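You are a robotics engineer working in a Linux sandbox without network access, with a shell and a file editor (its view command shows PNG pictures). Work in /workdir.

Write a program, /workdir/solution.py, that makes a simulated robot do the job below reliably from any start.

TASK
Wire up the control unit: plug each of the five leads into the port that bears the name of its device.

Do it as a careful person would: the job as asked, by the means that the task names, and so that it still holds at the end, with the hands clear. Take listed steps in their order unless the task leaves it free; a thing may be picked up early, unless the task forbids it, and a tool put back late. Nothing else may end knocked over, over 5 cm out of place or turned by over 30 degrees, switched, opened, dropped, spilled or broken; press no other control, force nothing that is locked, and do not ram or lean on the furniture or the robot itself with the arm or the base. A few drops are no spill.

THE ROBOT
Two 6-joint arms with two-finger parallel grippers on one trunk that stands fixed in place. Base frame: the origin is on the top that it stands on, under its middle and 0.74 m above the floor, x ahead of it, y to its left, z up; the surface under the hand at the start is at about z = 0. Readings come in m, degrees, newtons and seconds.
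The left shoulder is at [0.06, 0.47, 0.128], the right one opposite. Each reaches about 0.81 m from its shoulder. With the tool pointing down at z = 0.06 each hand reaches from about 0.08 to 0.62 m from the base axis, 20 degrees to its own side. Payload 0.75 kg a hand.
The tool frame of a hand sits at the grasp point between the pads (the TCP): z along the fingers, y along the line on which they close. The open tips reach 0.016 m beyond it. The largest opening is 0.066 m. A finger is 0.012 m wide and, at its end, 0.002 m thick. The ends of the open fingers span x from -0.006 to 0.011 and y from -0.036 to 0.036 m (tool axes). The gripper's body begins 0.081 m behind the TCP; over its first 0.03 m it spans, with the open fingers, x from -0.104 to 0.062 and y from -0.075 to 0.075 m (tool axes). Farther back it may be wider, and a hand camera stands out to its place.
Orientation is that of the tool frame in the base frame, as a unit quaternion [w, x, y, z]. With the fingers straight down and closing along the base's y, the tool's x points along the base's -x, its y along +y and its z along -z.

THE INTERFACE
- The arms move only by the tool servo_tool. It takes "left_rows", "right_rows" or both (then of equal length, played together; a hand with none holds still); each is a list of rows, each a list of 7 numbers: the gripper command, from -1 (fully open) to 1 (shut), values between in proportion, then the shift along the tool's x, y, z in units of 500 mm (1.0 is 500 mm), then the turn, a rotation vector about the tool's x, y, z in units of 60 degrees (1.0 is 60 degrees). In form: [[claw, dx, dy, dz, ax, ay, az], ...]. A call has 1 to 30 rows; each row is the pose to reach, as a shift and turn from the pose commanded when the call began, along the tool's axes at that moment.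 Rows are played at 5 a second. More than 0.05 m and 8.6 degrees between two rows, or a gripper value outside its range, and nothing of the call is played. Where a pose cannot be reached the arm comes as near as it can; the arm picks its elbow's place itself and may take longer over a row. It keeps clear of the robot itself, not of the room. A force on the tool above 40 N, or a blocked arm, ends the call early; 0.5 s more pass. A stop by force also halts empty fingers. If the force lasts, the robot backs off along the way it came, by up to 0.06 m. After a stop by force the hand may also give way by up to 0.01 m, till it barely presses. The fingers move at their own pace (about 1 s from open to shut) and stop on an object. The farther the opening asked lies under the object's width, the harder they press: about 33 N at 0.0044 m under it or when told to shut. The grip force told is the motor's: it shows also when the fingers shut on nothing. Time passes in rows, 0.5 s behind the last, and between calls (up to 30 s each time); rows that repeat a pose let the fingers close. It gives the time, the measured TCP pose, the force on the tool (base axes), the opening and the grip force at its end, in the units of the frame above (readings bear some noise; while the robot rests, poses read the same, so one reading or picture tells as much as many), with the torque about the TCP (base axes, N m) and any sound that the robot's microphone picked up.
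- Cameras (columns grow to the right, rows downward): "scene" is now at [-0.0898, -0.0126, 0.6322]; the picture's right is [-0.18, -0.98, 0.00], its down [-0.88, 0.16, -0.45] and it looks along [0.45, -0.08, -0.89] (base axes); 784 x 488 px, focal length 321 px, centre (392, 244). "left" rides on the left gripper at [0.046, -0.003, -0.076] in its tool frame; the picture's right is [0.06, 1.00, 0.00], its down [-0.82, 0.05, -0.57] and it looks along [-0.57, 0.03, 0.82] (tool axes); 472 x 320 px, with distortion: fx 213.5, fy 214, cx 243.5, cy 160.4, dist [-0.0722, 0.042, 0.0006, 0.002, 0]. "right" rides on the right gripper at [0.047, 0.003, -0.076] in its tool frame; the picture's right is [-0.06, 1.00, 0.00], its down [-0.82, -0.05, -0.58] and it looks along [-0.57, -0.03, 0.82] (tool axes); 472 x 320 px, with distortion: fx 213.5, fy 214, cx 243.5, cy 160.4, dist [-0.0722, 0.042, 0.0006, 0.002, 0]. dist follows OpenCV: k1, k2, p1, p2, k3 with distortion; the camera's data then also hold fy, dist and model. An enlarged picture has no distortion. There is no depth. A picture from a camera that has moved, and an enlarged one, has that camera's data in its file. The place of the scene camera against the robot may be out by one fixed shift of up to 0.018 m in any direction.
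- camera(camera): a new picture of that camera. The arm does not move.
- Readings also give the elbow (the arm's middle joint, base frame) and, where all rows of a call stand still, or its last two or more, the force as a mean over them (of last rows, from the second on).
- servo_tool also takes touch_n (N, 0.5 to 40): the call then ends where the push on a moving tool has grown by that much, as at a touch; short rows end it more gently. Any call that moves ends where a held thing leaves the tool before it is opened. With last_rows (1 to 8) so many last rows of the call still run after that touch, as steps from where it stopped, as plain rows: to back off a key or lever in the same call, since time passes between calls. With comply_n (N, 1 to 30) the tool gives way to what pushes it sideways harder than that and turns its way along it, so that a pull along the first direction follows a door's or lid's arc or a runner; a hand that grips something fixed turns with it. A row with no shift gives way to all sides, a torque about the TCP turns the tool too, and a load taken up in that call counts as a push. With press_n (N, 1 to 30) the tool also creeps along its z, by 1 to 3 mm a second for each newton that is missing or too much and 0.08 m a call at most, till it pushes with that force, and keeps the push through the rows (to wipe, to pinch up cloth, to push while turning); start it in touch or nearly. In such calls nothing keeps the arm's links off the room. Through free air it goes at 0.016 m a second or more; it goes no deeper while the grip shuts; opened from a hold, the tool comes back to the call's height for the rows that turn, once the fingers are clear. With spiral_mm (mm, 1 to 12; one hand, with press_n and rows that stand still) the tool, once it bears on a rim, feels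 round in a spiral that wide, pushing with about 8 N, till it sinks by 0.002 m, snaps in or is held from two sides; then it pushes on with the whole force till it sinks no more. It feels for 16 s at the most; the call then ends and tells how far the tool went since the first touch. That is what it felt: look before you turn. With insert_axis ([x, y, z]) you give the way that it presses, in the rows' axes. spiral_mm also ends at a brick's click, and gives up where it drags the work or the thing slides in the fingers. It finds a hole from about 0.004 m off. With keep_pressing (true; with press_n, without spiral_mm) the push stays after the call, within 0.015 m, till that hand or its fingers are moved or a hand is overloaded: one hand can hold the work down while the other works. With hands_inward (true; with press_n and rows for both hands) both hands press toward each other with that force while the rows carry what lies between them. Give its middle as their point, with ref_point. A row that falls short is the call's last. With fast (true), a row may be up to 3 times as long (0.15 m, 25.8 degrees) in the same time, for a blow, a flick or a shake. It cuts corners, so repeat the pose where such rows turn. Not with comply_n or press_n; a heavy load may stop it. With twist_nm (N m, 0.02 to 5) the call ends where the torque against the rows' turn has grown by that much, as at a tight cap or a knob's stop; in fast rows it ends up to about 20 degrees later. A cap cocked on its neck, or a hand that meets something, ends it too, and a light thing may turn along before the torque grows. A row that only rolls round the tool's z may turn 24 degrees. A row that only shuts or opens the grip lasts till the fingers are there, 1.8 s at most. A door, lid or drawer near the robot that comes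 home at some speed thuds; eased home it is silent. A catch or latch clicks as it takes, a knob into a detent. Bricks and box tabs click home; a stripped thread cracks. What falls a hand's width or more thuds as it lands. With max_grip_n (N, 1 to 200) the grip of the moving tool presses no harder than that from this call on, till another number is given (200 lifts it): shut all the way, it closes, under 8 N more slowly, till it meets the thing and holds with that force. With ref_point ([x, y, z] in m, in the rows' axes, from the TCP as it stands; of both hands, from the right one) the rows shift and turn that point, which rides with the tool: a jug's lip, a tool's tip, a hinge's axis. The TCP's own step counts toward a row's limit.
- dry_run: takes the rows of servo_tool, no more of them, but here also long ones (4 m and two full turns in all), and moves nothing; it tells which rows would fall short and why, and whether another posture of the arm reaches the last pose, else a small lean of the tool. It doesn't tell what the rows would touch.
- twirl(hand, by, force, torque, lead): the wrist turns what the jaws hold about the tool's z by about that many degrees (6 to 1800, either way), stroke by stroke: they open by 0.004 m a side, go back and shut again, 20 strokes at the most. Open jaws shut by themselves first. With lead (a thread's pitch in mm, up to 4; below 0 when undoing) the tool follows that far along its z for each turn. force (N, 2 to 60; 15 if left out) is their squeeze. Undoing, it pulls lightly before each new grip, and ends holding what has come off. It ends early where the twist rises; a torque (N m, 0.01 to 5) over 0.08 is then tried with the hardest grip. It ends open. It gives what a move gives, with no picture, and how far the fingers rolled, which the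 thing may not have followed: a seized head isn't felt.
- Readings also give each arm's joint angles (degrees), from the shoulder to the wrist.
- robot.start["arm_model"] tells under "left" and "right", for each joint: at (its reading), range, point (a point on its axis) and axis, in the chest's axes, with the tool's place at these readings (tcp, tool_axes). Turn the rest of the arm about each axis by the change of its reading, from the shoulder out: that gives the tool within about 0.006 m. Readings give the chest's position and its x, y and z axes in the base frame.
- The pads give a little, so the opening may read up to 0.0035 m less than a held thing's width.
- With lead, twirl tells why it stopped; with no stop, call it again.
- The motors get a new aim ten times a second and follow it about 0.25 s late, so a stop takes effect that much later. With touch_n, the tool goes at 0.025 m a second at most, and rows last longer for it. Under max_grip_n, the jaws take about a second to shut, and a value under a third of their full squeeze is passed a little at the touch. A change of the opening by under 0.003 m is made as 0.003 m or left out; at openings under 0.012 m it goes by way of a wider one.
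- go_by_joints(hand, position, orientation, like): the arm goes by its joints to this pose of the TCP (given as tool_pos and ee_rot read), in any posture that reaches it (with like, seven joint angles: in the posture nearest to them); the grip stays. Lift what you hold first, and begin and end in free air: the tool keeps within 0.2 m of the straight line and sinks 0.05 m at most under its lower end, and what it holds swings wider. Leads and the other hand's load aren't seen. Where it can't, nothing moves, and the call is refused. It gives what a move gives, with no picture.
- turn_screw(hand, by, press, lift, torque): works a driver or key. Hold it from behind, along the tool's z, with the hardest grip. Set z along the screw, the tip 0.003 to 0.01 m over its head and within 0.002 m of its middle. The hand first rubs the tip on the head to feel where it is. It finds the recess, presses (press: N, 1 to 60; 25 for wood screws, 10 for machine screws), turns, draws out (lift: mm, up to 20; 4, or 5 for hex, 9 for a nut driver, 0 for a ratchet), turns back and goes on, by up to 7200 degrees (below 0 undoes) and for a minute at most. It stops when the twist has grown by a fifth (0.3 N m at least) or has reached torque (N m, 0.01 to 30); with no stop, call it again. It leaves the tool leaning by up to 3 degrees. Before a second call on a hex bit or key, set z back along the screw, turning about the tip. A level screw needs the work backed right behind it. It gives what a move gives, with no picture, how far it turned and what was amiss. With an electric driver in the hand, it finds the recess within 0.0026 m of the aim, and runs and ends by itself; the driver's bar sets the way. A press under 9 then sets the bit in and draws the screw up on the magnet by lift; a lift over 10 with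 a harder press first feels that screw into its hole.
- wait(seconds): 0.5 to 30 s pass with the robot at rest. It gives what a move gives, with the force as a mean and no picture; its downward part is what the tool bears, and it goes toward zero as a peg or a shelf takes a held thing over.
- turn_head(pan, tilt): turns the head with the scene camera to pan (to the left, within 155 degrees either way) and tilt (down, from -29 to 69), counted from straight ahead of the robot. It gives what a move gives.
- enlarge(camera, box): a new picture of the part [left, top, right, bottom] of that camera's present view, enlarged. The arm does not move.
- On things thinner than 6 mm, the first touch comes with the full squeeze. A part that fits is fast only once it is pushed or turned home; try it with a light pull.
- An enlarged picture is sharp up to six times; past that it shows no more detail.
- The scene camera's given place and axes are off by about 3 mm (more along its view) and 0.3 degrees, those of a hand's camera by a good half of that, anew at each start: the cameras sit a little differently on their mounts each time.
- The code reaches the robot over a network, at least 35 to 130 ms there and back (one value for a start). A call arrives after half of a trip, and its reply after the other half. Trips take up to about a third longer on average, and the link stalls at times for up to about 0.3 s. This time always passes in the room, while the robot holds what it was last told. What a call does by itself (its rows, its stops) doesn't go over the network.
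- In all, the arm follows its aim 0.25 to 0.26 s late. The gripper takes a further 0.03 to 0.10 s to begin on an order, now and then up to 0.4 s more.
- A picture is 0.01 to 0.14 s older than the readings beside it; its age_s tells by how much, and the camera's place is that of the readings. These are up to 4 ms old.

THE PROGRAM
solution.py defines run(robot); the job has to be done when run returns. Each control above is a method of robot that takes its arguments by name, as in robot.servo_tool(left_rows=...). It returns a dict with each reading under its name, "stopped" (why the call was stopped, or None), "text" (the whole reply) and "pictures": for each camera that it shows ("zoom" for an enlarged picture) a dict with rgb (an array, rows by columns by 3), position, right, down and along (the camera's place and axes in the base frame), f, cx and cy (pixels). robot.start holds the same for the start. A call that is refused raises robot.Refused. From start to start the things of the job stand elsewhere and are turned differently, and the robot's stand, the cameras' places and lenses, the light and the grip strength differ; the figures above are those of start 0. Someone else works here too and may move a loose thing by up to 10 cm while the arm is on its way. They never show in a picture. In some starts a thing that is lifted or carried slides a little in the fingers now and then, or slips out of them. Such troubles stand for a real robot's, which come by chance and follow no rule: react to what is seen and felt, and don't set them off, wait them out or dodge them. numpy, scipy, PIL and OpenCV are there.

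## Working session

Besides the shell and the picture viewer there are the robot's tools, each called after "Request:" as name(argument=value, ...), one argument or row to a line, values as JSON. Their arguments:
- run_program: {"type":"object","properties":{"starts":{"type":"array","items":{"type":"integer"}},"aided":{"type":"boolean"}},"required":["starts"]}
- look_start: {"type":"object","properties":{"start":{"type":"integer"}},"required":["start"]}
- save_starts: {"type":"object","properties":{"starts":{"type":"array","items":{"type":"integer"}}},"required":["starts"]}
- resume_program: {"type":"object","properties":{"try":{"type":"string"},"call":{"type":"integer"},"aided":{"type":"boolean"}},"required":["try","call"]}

Start 0 reads:
time: 0.0
left_tool_pos: [0.2814, 0.0632, 0.2734]
left_ee_rot: [-0.003, 0.004, 1.0, 0.008]
left_ft_force: [0.2, -0.1, 1.1]
left_wrist_torque: [-0.04, -0.01, -0.01]
left_grip_width: 0.0661
left_finger_force: 0.0
left_joint angles: [61.5, 25.7, 0.0, 44.7, 0.0, 110.6, 61.1]
left_elbow: [0.1481, 0.3091, 0.3732]
right_tool_pos: [0.3099, -0.1689, 0.2295]
right_ee_rot: [-0.006, -0.002, 1.0, -0.005]
right_ft_force: [0.8, 0.4, -0.1]
right_wrist_torque: [0.0, 0.01, -0.01]
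right_grip_width: 0.0661
right_finger_force: 0.0
right_joint angles: [50.2, 6.8, 0.0, 81.3, 0.2, 92.8, 50.0]
right_elbow: [0.1202, -0.3971, 0.419]
chest position: [0.0001, -0.0, 0.1281]
chest axes: [[1.0, -0.0003, 0.0], [0.0003, 1.0, 0.0], [0.0, 0.0, 1.0]]
head pan, tilt: [-10.1, 63.0]
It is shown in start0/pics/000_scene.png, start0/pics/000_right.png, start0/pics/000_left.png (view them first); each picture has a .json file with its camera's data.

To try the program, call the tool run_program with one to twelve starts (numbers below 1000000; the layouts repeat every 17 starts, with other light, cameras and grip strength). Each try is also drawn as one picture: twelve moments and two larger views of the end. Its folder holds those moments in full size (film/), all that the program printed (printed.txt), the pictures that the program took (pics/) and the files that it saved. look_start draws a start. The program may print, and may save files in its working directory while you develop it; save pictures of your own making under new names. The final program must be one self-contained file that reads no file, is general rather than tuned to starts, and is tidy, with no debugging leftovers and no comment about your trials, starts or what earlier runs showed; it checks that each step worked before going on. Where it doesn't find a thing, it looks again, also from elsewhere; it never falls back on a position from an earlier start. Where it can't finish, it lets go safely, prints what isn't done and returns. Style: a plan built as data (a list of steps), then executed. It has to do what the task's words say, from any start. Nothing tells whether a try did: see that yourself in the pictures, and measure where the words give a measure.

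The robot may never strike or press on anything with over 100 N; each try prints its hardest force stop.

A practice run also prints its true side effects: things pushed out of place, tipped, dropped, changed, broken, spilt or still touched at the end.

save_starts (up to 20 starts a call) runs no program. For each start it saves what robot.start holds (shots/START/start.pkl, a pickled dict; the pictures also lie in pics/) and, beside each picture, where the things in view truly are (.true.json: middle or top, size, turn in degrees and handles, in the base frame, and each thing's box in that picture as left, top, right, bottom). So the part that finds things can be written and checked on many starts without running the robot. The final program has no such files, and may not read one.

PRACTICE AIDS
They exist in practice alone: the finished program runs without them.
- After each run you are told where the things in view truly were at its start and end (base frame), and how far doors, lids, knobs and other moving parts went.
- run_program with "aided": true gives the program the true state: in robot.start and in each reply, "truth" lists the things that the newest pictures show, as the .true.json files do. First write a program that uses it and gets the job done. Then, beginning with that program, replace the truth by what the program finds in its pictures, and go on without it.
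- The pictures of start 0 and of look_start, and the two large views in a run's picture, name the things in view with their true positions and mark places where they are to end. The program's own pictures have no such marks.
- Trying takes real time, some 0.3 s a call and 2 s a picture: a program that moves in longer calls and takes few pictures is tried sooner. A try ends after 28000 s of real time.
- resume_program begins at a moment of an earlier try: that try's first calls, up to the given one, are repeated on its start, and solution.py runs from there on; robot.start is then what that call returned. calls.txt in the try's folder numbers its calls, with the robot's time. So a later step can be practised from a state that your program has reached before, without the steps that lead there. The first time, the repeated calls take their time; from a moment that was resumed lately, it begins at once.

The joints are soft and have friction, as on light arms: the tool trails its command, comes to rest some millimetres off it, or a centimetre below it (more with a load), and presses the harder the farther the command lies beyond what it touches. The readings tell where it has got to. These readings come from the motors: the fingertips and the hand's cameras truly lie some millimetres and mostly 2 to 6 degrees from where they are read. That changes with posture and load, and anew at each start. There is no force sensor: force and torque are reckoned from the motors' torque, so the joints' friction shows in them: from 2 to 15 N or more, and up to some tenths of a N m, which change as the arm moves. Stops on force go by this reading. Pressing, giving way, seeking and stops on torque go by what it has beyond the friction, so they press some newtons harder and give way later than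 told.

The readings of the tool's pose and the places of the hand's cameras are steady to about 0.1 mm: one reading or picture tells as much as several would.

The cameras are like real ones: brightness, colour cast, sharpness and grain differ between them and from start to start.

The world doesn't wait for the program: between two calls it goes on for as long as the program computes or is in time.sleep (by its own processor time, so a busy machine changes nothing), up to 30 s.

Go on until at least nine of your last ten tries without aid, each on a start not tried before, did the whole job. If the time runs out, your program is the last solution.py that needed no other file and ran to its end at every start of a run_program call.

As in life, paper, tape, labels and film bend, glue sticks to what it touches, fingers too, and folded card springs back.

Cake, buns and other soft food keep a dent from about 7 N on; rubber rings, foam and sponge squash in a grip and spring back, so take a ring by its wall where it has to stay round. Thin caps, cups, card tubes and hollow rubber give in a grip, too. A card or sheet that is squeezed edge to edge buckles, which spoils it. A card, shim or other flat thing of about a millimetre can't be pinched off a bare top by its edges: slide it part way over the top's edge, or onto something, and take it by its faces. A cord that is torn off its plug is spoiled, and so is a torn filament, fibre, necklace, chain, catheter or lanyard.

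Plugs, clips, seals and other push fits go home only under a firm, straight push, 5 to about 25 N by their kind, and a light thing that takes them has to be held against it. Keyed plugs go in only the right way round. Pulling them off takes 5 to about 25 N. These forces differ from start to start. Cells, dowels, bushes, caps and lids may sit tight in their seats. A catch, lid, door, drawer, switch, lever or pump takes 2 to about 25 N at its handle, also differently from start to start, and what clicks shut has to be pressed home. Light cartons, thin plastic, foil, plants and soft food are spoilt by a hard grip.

```bash
cd /workdir; ls -laR . | head -50; for f in start0/pics/*.json; do echo $f; cat $f; echo; done; nproc; free -g; python3 -c "import cv2, scipy, numpy; print(cv2.__version__, scipy.__version__, numpy.__version__)"; pip list 2>/dev/null
```

```text
.:
total 16
drwxr-xr-x  4 agent agent 4096 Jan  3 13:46 .
drwxr-xr-x 22 root  root  4096 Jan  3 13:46 ..
drwxr-xr-x  2 agent agent 4096 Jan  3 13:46 pics
drwxr-xr-x  3 agent agent 4096 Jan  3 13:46 start0

./pics:
total 8
drwxr-xr-x 2 agent agent 4096 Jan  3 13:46 .
drwxr-xr-x 4 agent agent 4096 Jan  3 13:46 ..

./start0:
total 12
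drwxr-xr-x 3 agent agent 4096 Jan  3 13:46 .
drwxr-xr-x 4 agent agent 4096 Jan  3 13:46 ..
drwxr-xr-x 2 agent agent 4096 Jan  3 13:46 pics

./start0/pics:
total 1120
drwxr-xr-x 2 agent agent   4096 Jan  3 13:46 .
drwxr-xr-x 3 agent agent   4096 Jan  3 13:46 ..
-rw-r--r-- 1 agent agent    273 Jan  1  1970 000_left.json
-rw-r--r-- 1 agent agent 241786 Jan  1  1970 000_left.png
-rw-r--r-- 1 agent agent    276 Jan  1  1970 000_right.json
-rw-r--r-- 1 agent agent 243011 Jan  1  1970 000_right.png
-rw-r--r-- 1 agent agent    201 Jan  1  1970 000_scene.json
-rw-r--r-- 1 agent agent 632970 Jan  1  1970 000_scene.png
start0/pics/000_left.json
{"position": [0.2347, 0.0581, 0.3489], "right": [-0.0534, 0.9984, 0.0149], "down": [0.8214, 0.0354, 0.5692], "along": [0.5678, 0.0426, -0.8221], "f": 213.5, "cx": 243.5, "cy": 160.4, "fy": 214.0, "dist": [-0.0722, 0.042, 0.0006, 0.002, 0], "model": "radial", "age_s": 0.05}
start0/pics/000_right.json
{"position": [0.2641, -0.1666, 0.3068], "right": [0.0563, 0.9984, -0.012], "down": [0.8234, -0.0396, 0.5662], "along": [0.5648, -0.0417, -0.8242], "f": 213.5, "cx": 243.5, "cy": 160.4, "fy": 214.0, "dist": [-0.0722, 0.042, 0.0006, 0.002, 0], "model": "radial", "age_s": 0.051}
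start0/pics/000_scene.json
{"position": [-0.0898, -0.0126, 0.6322], "right": [-0.1765, -0.9843, 0.0], "down": [-0.8767, 0.1572, -0.4547], "along": [0.4476, -0.0802, -0.8906], "f": 320.7, "cx": 392.0, "cy": 244.0, "age_s": 0.026}
2
               total        used        free      shared  buff/cache   available
Mem:               3           0           3           0           0           3
Swap:              0           0           0
4.12.0 1.16.1 2.3.5
```

View /workdir/start0/pics/000_scene.png

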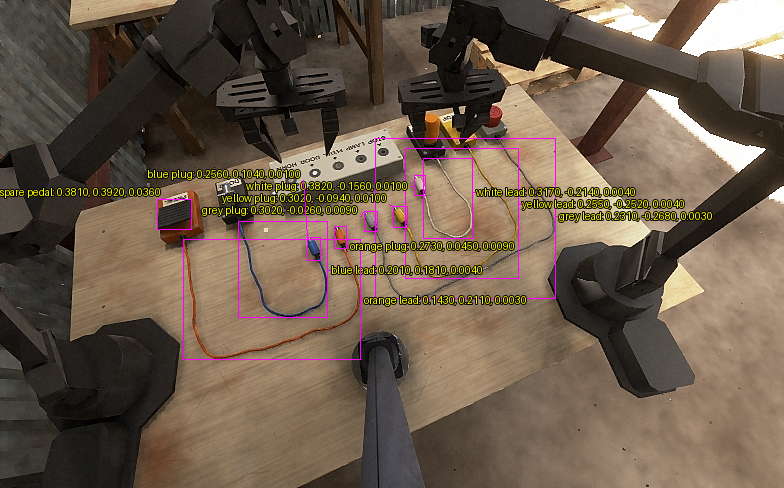

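View /workdir/start0/pics/000_right.png

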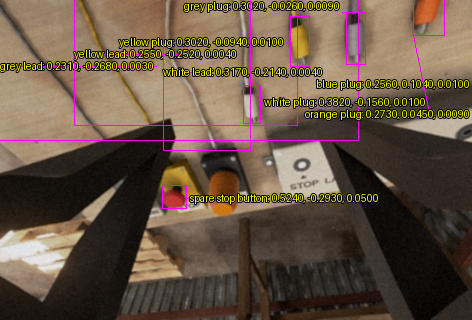

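View /workdir/start0/pics/000_left.png

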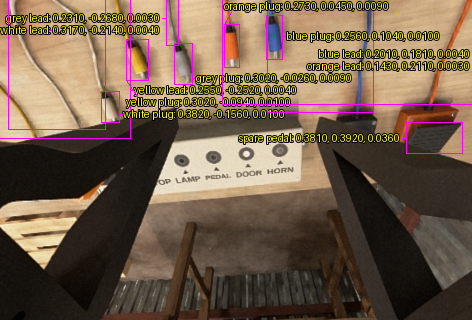

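Request:
save_starts(
  starts=[0,1,2,3,4,5,6,7,8,9,10,11,12,13,14,15,16],
)

```text
shots/0: start.pkl, pics/000_scene.true.json, pics/000_right.true.json, pics/000_left.true.json
shots/1: start.pkl, pics/000_scene.true.json, pics/000_right.true.json, pics/000_left.true.json
shots/2: start.pkl, pics/000_scene.true.json, pics/000_right.true.json, pics/000_left.true.json
shots/3: start.pkl, pics/000_scene.true.json, pics/000_right.true.json, pics/000_left.true.json
shots/4: start.pkl, pics/000_scene.true.json, pics/000_right.true.json, pics/000_left.true.json
shots/5: start.pkl, pics/000_scene.true.json, pics/000_right.true.json, pics/000_left.true.json
shots/6: start.pkl, pics/000_scene.true.json, pics/000_right.true.json, pics/000_left.true.json
shots/7: start.pkl, pics/000_scene.true.json, pics/000_right.true.json, pics/000_left.true.json
shots/8: start.pkl, pics/000_scene.true.json, pics/000_right.true.json, pics/000_left.true.json
shots/9: start.pkl, pics/000_scene.true.json, pics/000_right.true.json, pics/000_left.true.json
shots/10: start.pkl, pics/000_scene.true.json, pics/000_right.true.json, pics/000_left.true.json
shots/11: start.pkl, pics/000_scene.true.json, pics/000_right.true.json, pics/000_left.true.json
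shots/12: start.pkl, pics/000_scene.true.json, pics/000_right.true.json, pics/000_left.true.json
shots/13: start.pkl, pics/000_scene.true.json, pics/000_right.true.json, pics/000_left.true.json
shots/14: start.pkl, pics/000_scene.true.json, pics/000_right.true.json, pics/000_left.true.json
shots/15: start.pkl, pics/000_scene.true.json, pics/000_right.true.json, pics/000_left.true.json
shots/16: start.pkl, pics/000_scene.true.json, pics/000_right.true.json, pics/000_left.true.json
```

```bash
cd /workdir; mkdir -p view; cat > mont.py <<'E'
import sys, cv2, numpy as np
def mont(ims, cols, out, scale=1):
    h=max(i.shape[0] for i in ims); w=max(i.shape[1] for i in ims)
    rows=(len(ims)+cols-1)//cols
    M=np.zeros((rows*h,cols*w,3),np.uint8)
    for k,i in enumerate(ims):
        if i.ndim==2: i=cv2.cvtColor(i,cv2.COLOR_GRAY2BGR)
        M[k//cols*h:k//cols*h+i.shape[0],k%cols*w:k%cols*w+i.shape[1]]=i
    if scale!=1: M=cv2.resize(M,None,fx=scale,fy=scale,interpolation=cv2.INTER_CUBIC if scale>1 else cv2.INTER_AREA)
    cv2.imwrite(out,M)
if __name__=='__main__':
    out=sys.argv[1]; cols=int(sys.argv[2]); scale=float(sys.argv[3])
    mont([cv2.imread(f) for f in sys.argv[4:]],cols,out,scale)
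E
python3 mont.py view/a.png 2 1 shots/{1,2,3,4,5,6}/pics/000_scene.png;python3 mont.py view/b.png 2 1 shots/{7,8,9,10,11,12}/pics/000_scene.png; python3 mont.py view/c.png 2 1 shots/{13,14,15,16,0}/pics/000_scene.png
```

```text
(no output)
```

View /workdir/view/a.png

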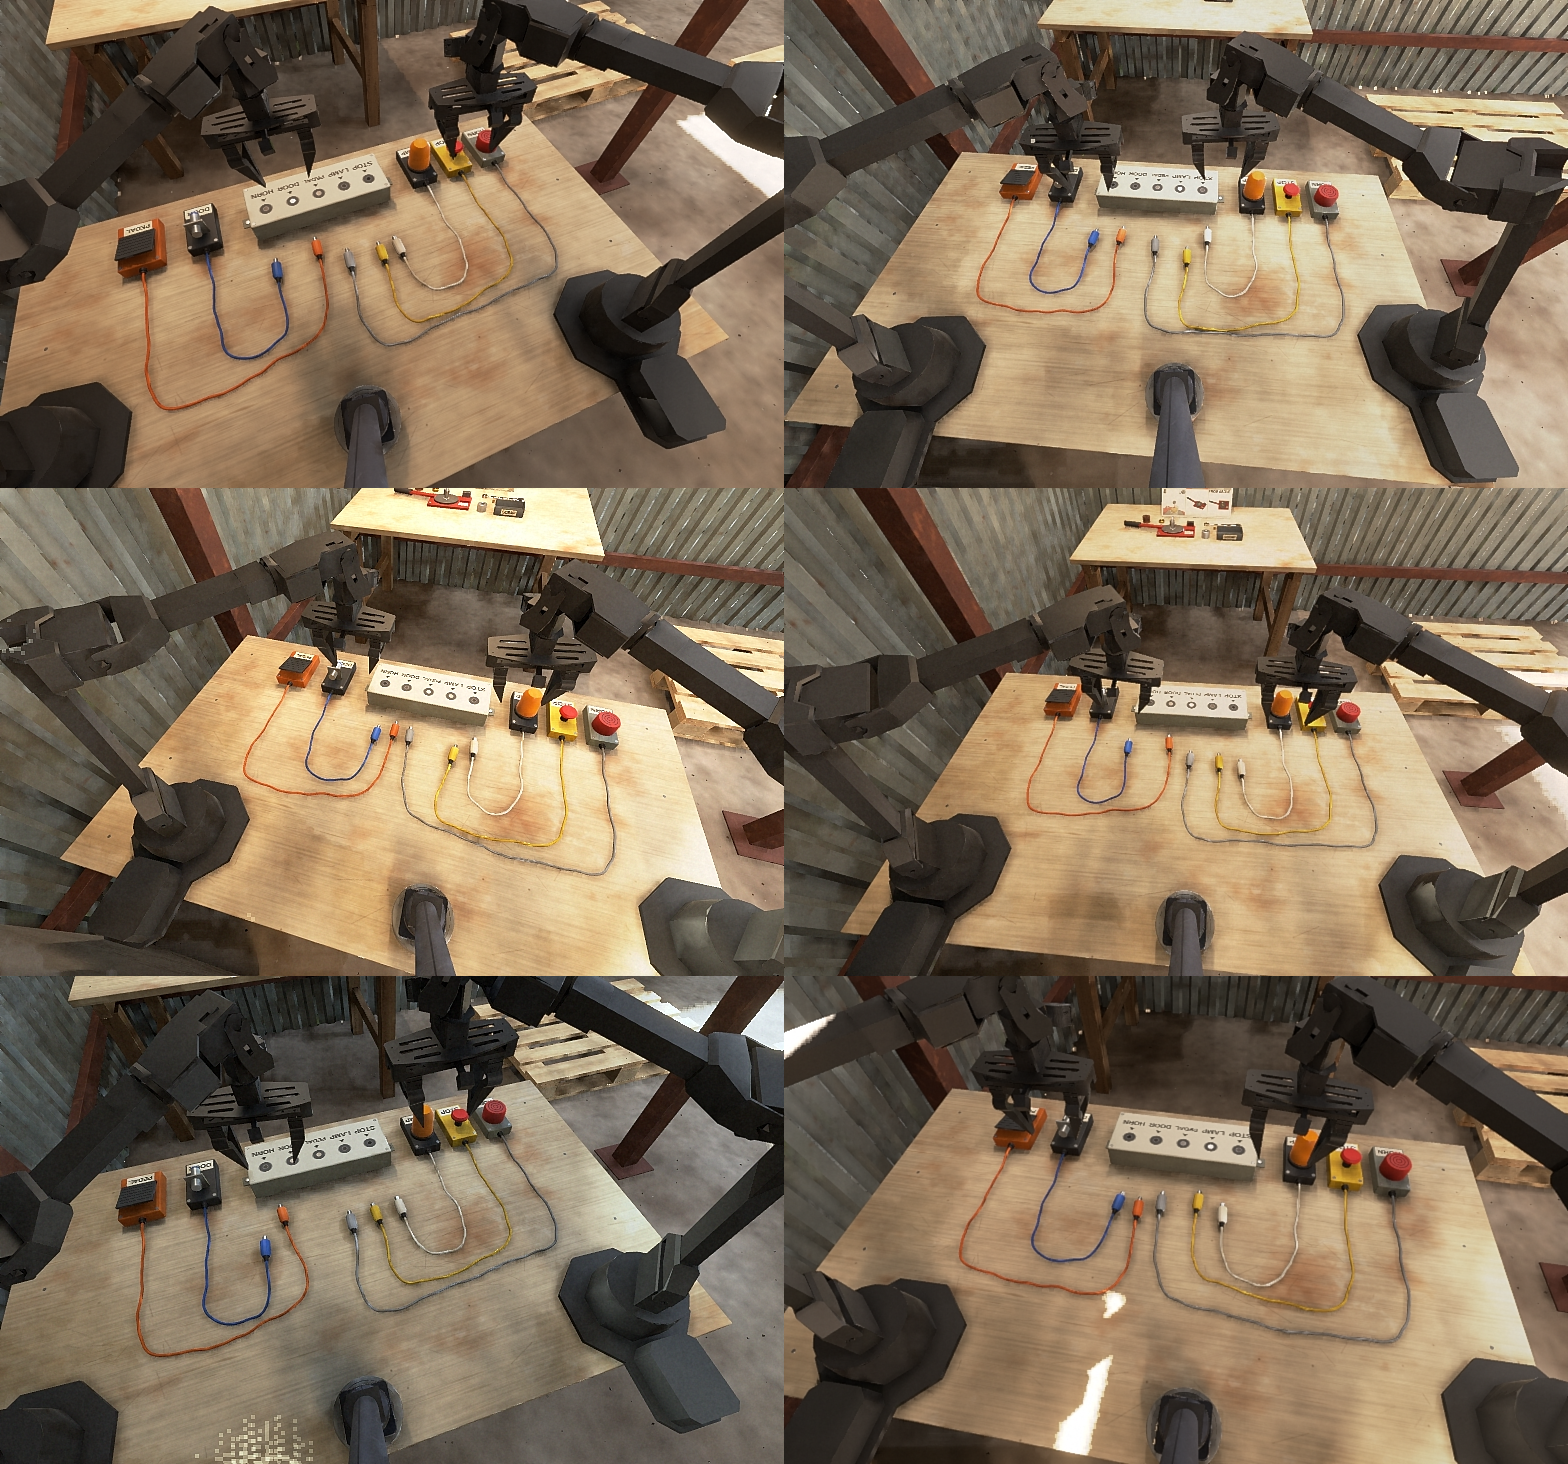

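View /workdir/view/b.png

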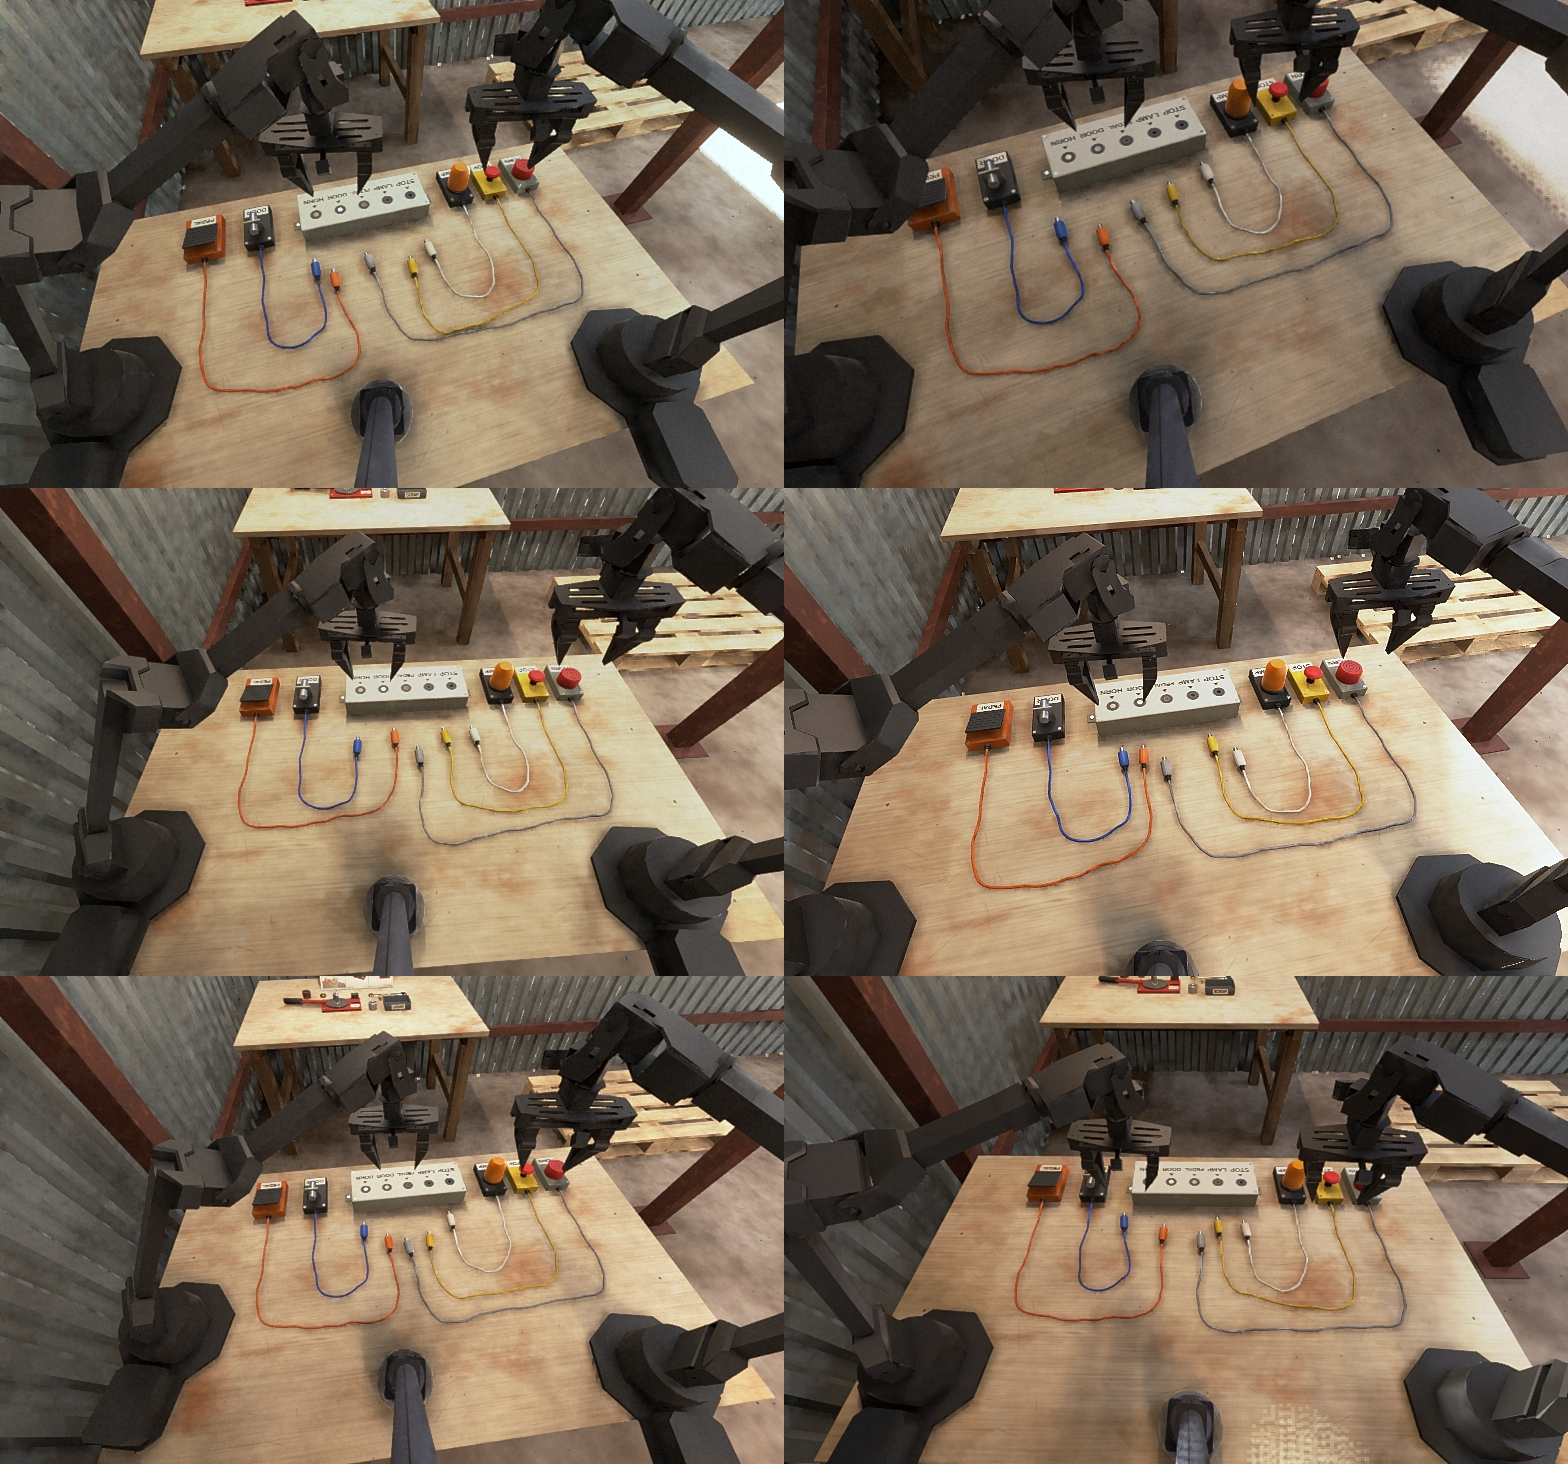

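View /workdir/view/c.png

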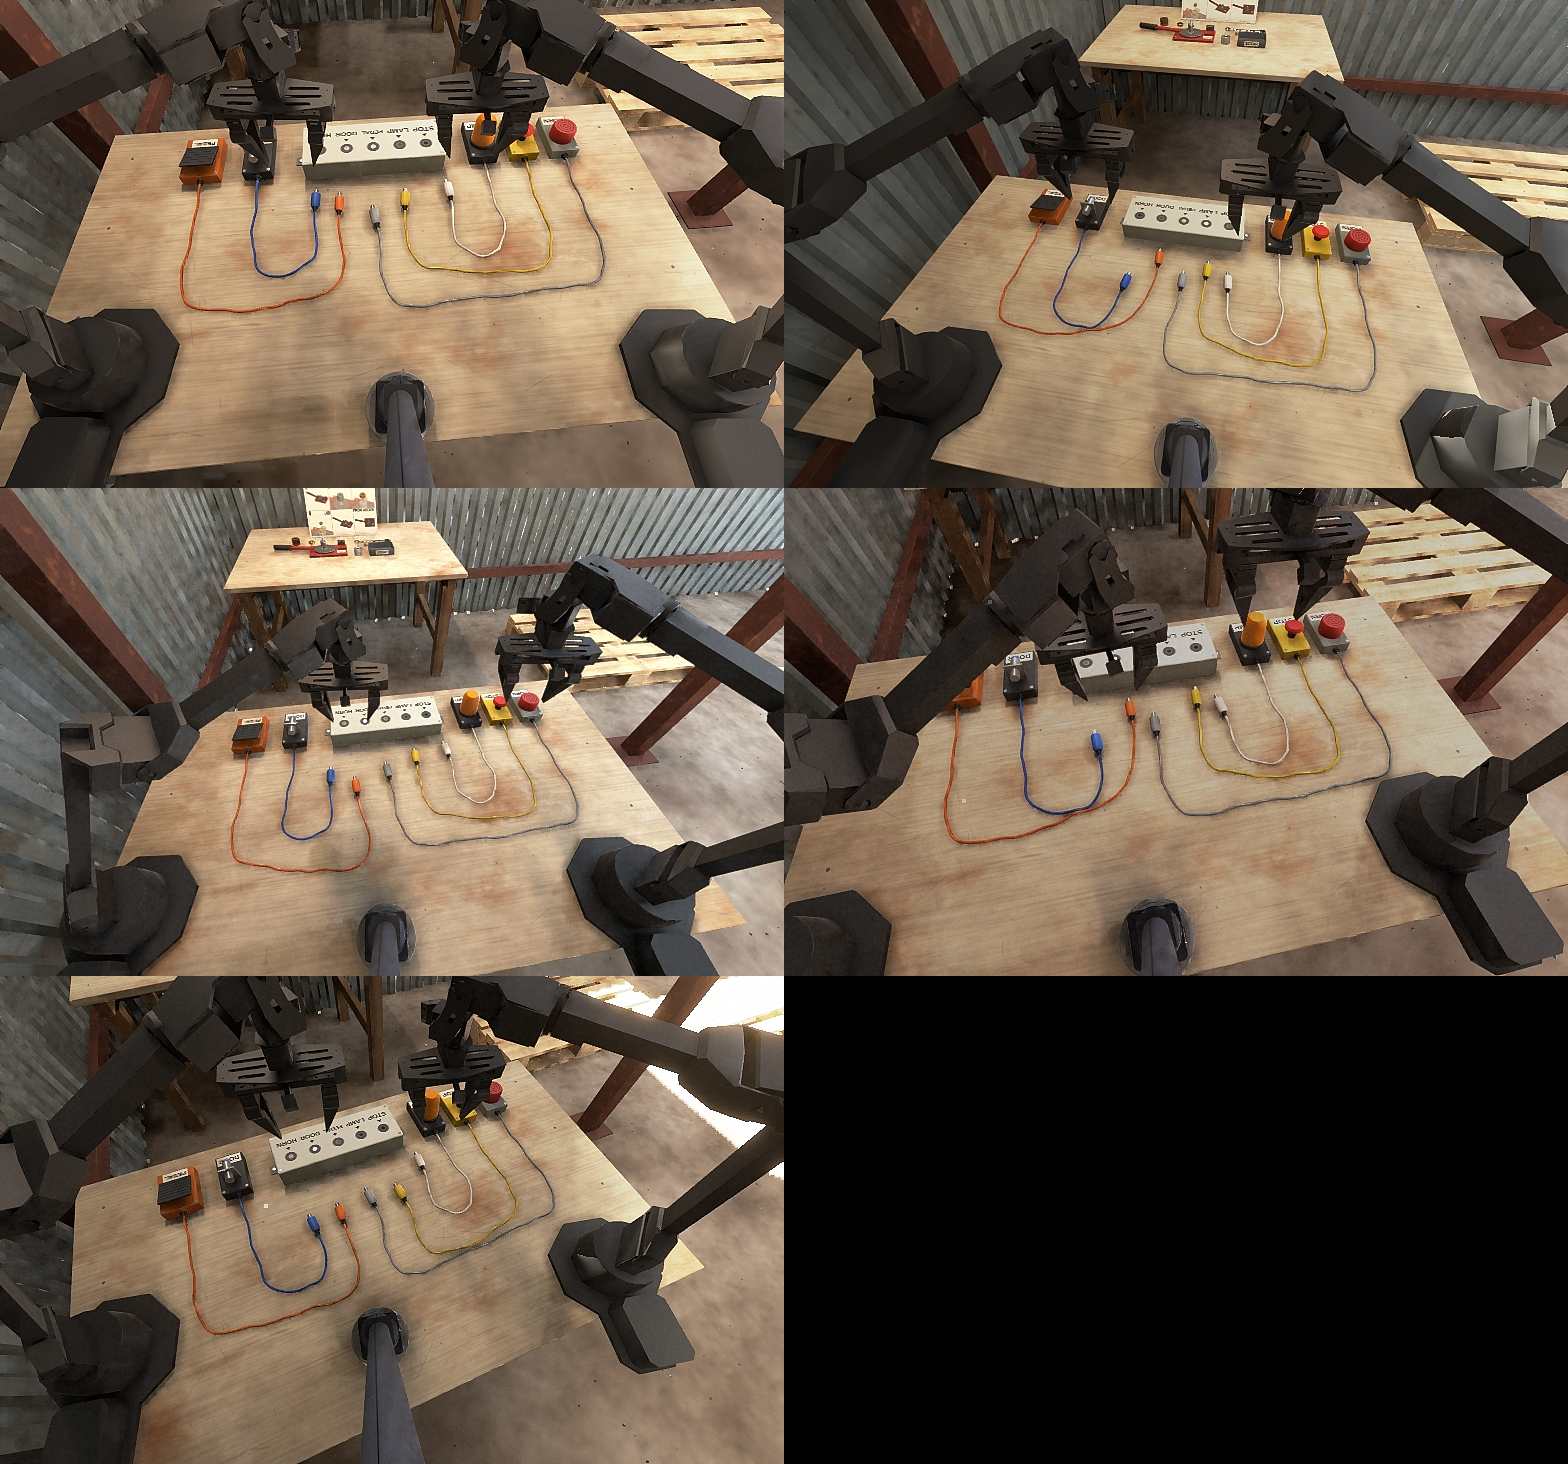

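```bash
cd /workdir; cat > solution.py <<'E'
import numpy as np
def run(robot):
    r=robot.servo_tool(left_rows=[[-1,0,0.1*k*0.8,0,0,0,0] for k in range(1,4)], right_rows=[[-1,0,-0.1*k*0.8,0,0,0,0] for k in range(1,4)])
    print(r['text']); print(r.keys(), r['pictures'].keys())
    r=robot.enlarge(camera='scene',box=[260,95,420,195])
    print(r['text']); print({k:v for k,v in r['pictures']['zoom'].items() if k!='rgb'}, r['pictures']['zoom']['rgb'].shape)
    r=robot.enlarge(camera='scene',box=[290,160,440,260])
    r=robot.enlarge(camera='scene',box=[390,80,520,165])
    r=robot.enlarge(camera='scene',box=[140,165,270,250])
    r=robot.enlarge(camera='scene',box=[300,210,360,270])
    print(r['text']); print({k:v for k,v in r['pictures']['zoom'].items() if k!='rgb'}, r['pictures']['zoom']['rgb'].shape)
    r=robot.camera(camera='left')
    print(r['text'])
    r=robot.enlarge(camera='left',box=[100,0,300,130])
    print(r['text']); print({k:v for k,v in r['pictures']['zoom'].items() if k!='rgb'}, r['pictures']['zoom']['rgb'].shape)
    print([a for a in dir(robot) if not a.startswith('_')])
E
```

```text
(no output)
```

Request:
run_program(
  starts=[0],
  aided=true,
)

```text
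start 0: the program ran to its end; ended at 2 s after 8 calls; force stops 0; side effects: none; picture: runs/002_start0/film.png
truly, at the start (base frame, m): grey lead middle [0.231, -0.268, 0.003]; grey plug middle [0.302, -0.026, 0.009], turned 107.0 degrees; yellow lead middle [0.255, -0.252, 0.004]; yellow plug middle [0.302, -0.094, 0.01], turned 107.0 degrees; white lead middle [0.317, -0.214, 0.004]; white plug middle [0.382, -0.156, 0.01], turned 98.0 degrees; blue lead middle [0.201, 0.181, 0.004]; blue plug middle [0.256, 0.104, 0.01], turned 108.0 degrees; orange lead middle [0.143, 0.211, 0.003]; orange plug middle [0.273, 0.045, 0.009], turned 101.0 degrees; spare stop button middle [0.524, -0.293, 0.05], slid to 0.0 (shut 0.0, open 0.008); spare pedal middle [0.381, 0.392, 0.036], turned to -0.0 degrees (shut 0.0, open 11.0)
truly, at the end (base frame, m): grey lead middle [0.231, -0.268, 0.003]; grey plug middle [0.302, -0.026, 0.009], turned 107.0 degrees; yellow lead middle [0.255, -0.252, 0.004]; yellow plug middle [0.302, -0.094, 0.01], turned 107.0 degrees; white lead middle [0.317, -0.214, 0.004]; white plug middle [0.382, -0.156, 0.01], turned 98.0 degrees; blue lead middle [0.201, 0.181, 0.004]; blue plug middle [0.256, 0.104, 0.01], turned 108.0 degrees; orange lead middle [0.143, 0.211, 0.003]; orange plug middle [0.273, 0.045, 0.009], turned 101.0 degrees; spare stop button middle [0.524, -0.293, 0.05], slid to 0.0 (shut 0.0, open 0.008); spare pedal middle [0.381, 0.392, 0.036], turned to -0.0 degrees (shut 0.0, open 11.0)
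truly, parts that move: spare stop button slides from 0 (shut) to 8 (open) mm: 0 at the start, 0 to 0 on the way, 0 at the end; spare pedal turns from 0 (shut) to 11 (open) degrees: -0 at the start, -0 to -0 on the way, -0 at the end
time: 1.2
left_tool_pos: [0.2822, 0.1825, 0.2744]
left_ee_rot: [-0.005, 0.002, 1.0, 0.007]
left_ft_force: [3.2, -3.3, 2.7]
left_wrist_torque: [0.01, 0.1, -0.03]
left_grip_width: 0.0661
left_finger_force: 0.0
left_joint angles: [52.3, 2.2, 0.0, 78.5, 0.0, 100.4, 52.0]
left_elbow: [0.103, 0.4141, 0.4259]
right_tool_pos: [0.3121, -0.2857, 0.2275]
right_ee_rot: [-0.009, -0.001, 1.0, -0.005]
right_ft_force: [2.6, 2.2, 1.8]
right_wrist_torque: [-0.08, 0.09, -0.03]
right_grip_width: 0.0661
right_finger_force: 0.1
right_joint angles: [36.0, -8.1, 0.0, 99.3, 0.2, 90.1, 35.9]
right_elbow: [0.0731, -0.4601, 0.433]
left joints allow a turn about the tool's z of: [220.0, -120.0]
right joints allow a turn about the tool's z of: [140.0, -210.0]
chest position: [0.0001, -0.0, 0.1281]
chest axes: [[1.0, 0.0, 0.0], [0.0, 1.0, 0.0], [0.0, 0.0, 1.0]]
head pan, tilt: [-10.1, 63.0]
dict_keys(['stopped', 'text', 'time', 'left_tool_pos', 'left_ee_rot', 'left_ft_force', 'left_wrist_torque', 'left_grip_width', 'left_finger_force', 'left_joint angles', 'left_elbow', 'right_tool_pos', 'right_ee_rot', 'right_ft_force', 'right_wrist_torque', 'right_grip_width', 'right_finger_force', 'right_joint angles', 'right_elbow', "left joints allow a turn about the tool's z of", "right joints allow a turn about the tool's z of", 'chest position', 'chest axes', 'head pan, tilt', 'truth', 'pictures']) dict_keys([])
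4.88 times; it has an f, cx and cy of its own
{'position': array([-0.0898, -0.0126,  0.6322]), 'right': array([-0.1762, -0.9844,  0.    ]), 'down': array([-0.8767,  0.1569, -0.4547]), 'along': array([ 0.4476, -0.0801, -0.8906]), 'f': 1565.1, 'cx': 645.8, 'cy': 727.1, 'age_s': 0.026} (488, 784, 3)
8.13 times; it has an f, cx and cy of its own
{'position': array([-0.0898, -0.0126,  0.6322]), 'right': array([-0.1762, -0.9844,  0.    ]), 'down': array([-0.8767,  0.1569, -0.4547]), 'along': array([ 0.4476, -0.0801, -0.8906]), 'f': 2608.5, 'cx': 896.3, 'cy': 276.5, 'age_s': 0.03} (488, 784, 3)
taken
2.28 times; it has an f, cx and cy of its own
{'position': array([0.2356, 0.1778, 0.349 ]), 'right': array([-0.0544,  0.9983,  0.0169]), 'down': array([0.8238, 0.0353, 0.5657]), 'along': array([ 0.5642,  0.0447, -0.8245]), 'f': 487.5, 'cx': 339.7, 'cy': 383.2, 'age_s': 0.028} (319, 472, 3)
['Refused', 'start']
```

```bash
cd /workdir; ls -R runs/002_start0; cat runs/002_start0/calls.txt; cd runs/002_start0/pics; python3 /workdir/mont.py /workdir/view/a.png 2 1 *zoom*.png
```

```text
runs/002_start0:
calls.txt
film
film.png
pics
printed.txt
solution.py

runs/002_start0/film:
00_0s.png
01_0s.png
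02_0s.png
03_0s.png
04_0s.png
05_0s.png
06_2s.png
07_2s.png
08_2s.png
09_2s.png
10_2s.png
11_2s.png

runs/002_start0/pics:
000_left.json
000_left.png
000_right.json
000_right.png
000_scene.json
000_scene.png
002_zoom.json
002_zoom.png
003_zoom.json
003_zoom.png
004_zoom.json
004_zoom.png
005_zoom.json
005_zoom.png
006_zoom.json
006_zoom.png
007_left.json
007_left.png
008_zoom.json
008_zoom.png
1 1.2 s servo_tool
2 1.2 s enlarge
3 1.3 s enlarge
4 1.4 s enlarge
5 1.4 s enlarge
6 1.5 s enlarge
7 1.6 s camera
8 1.6 s enlarge
```

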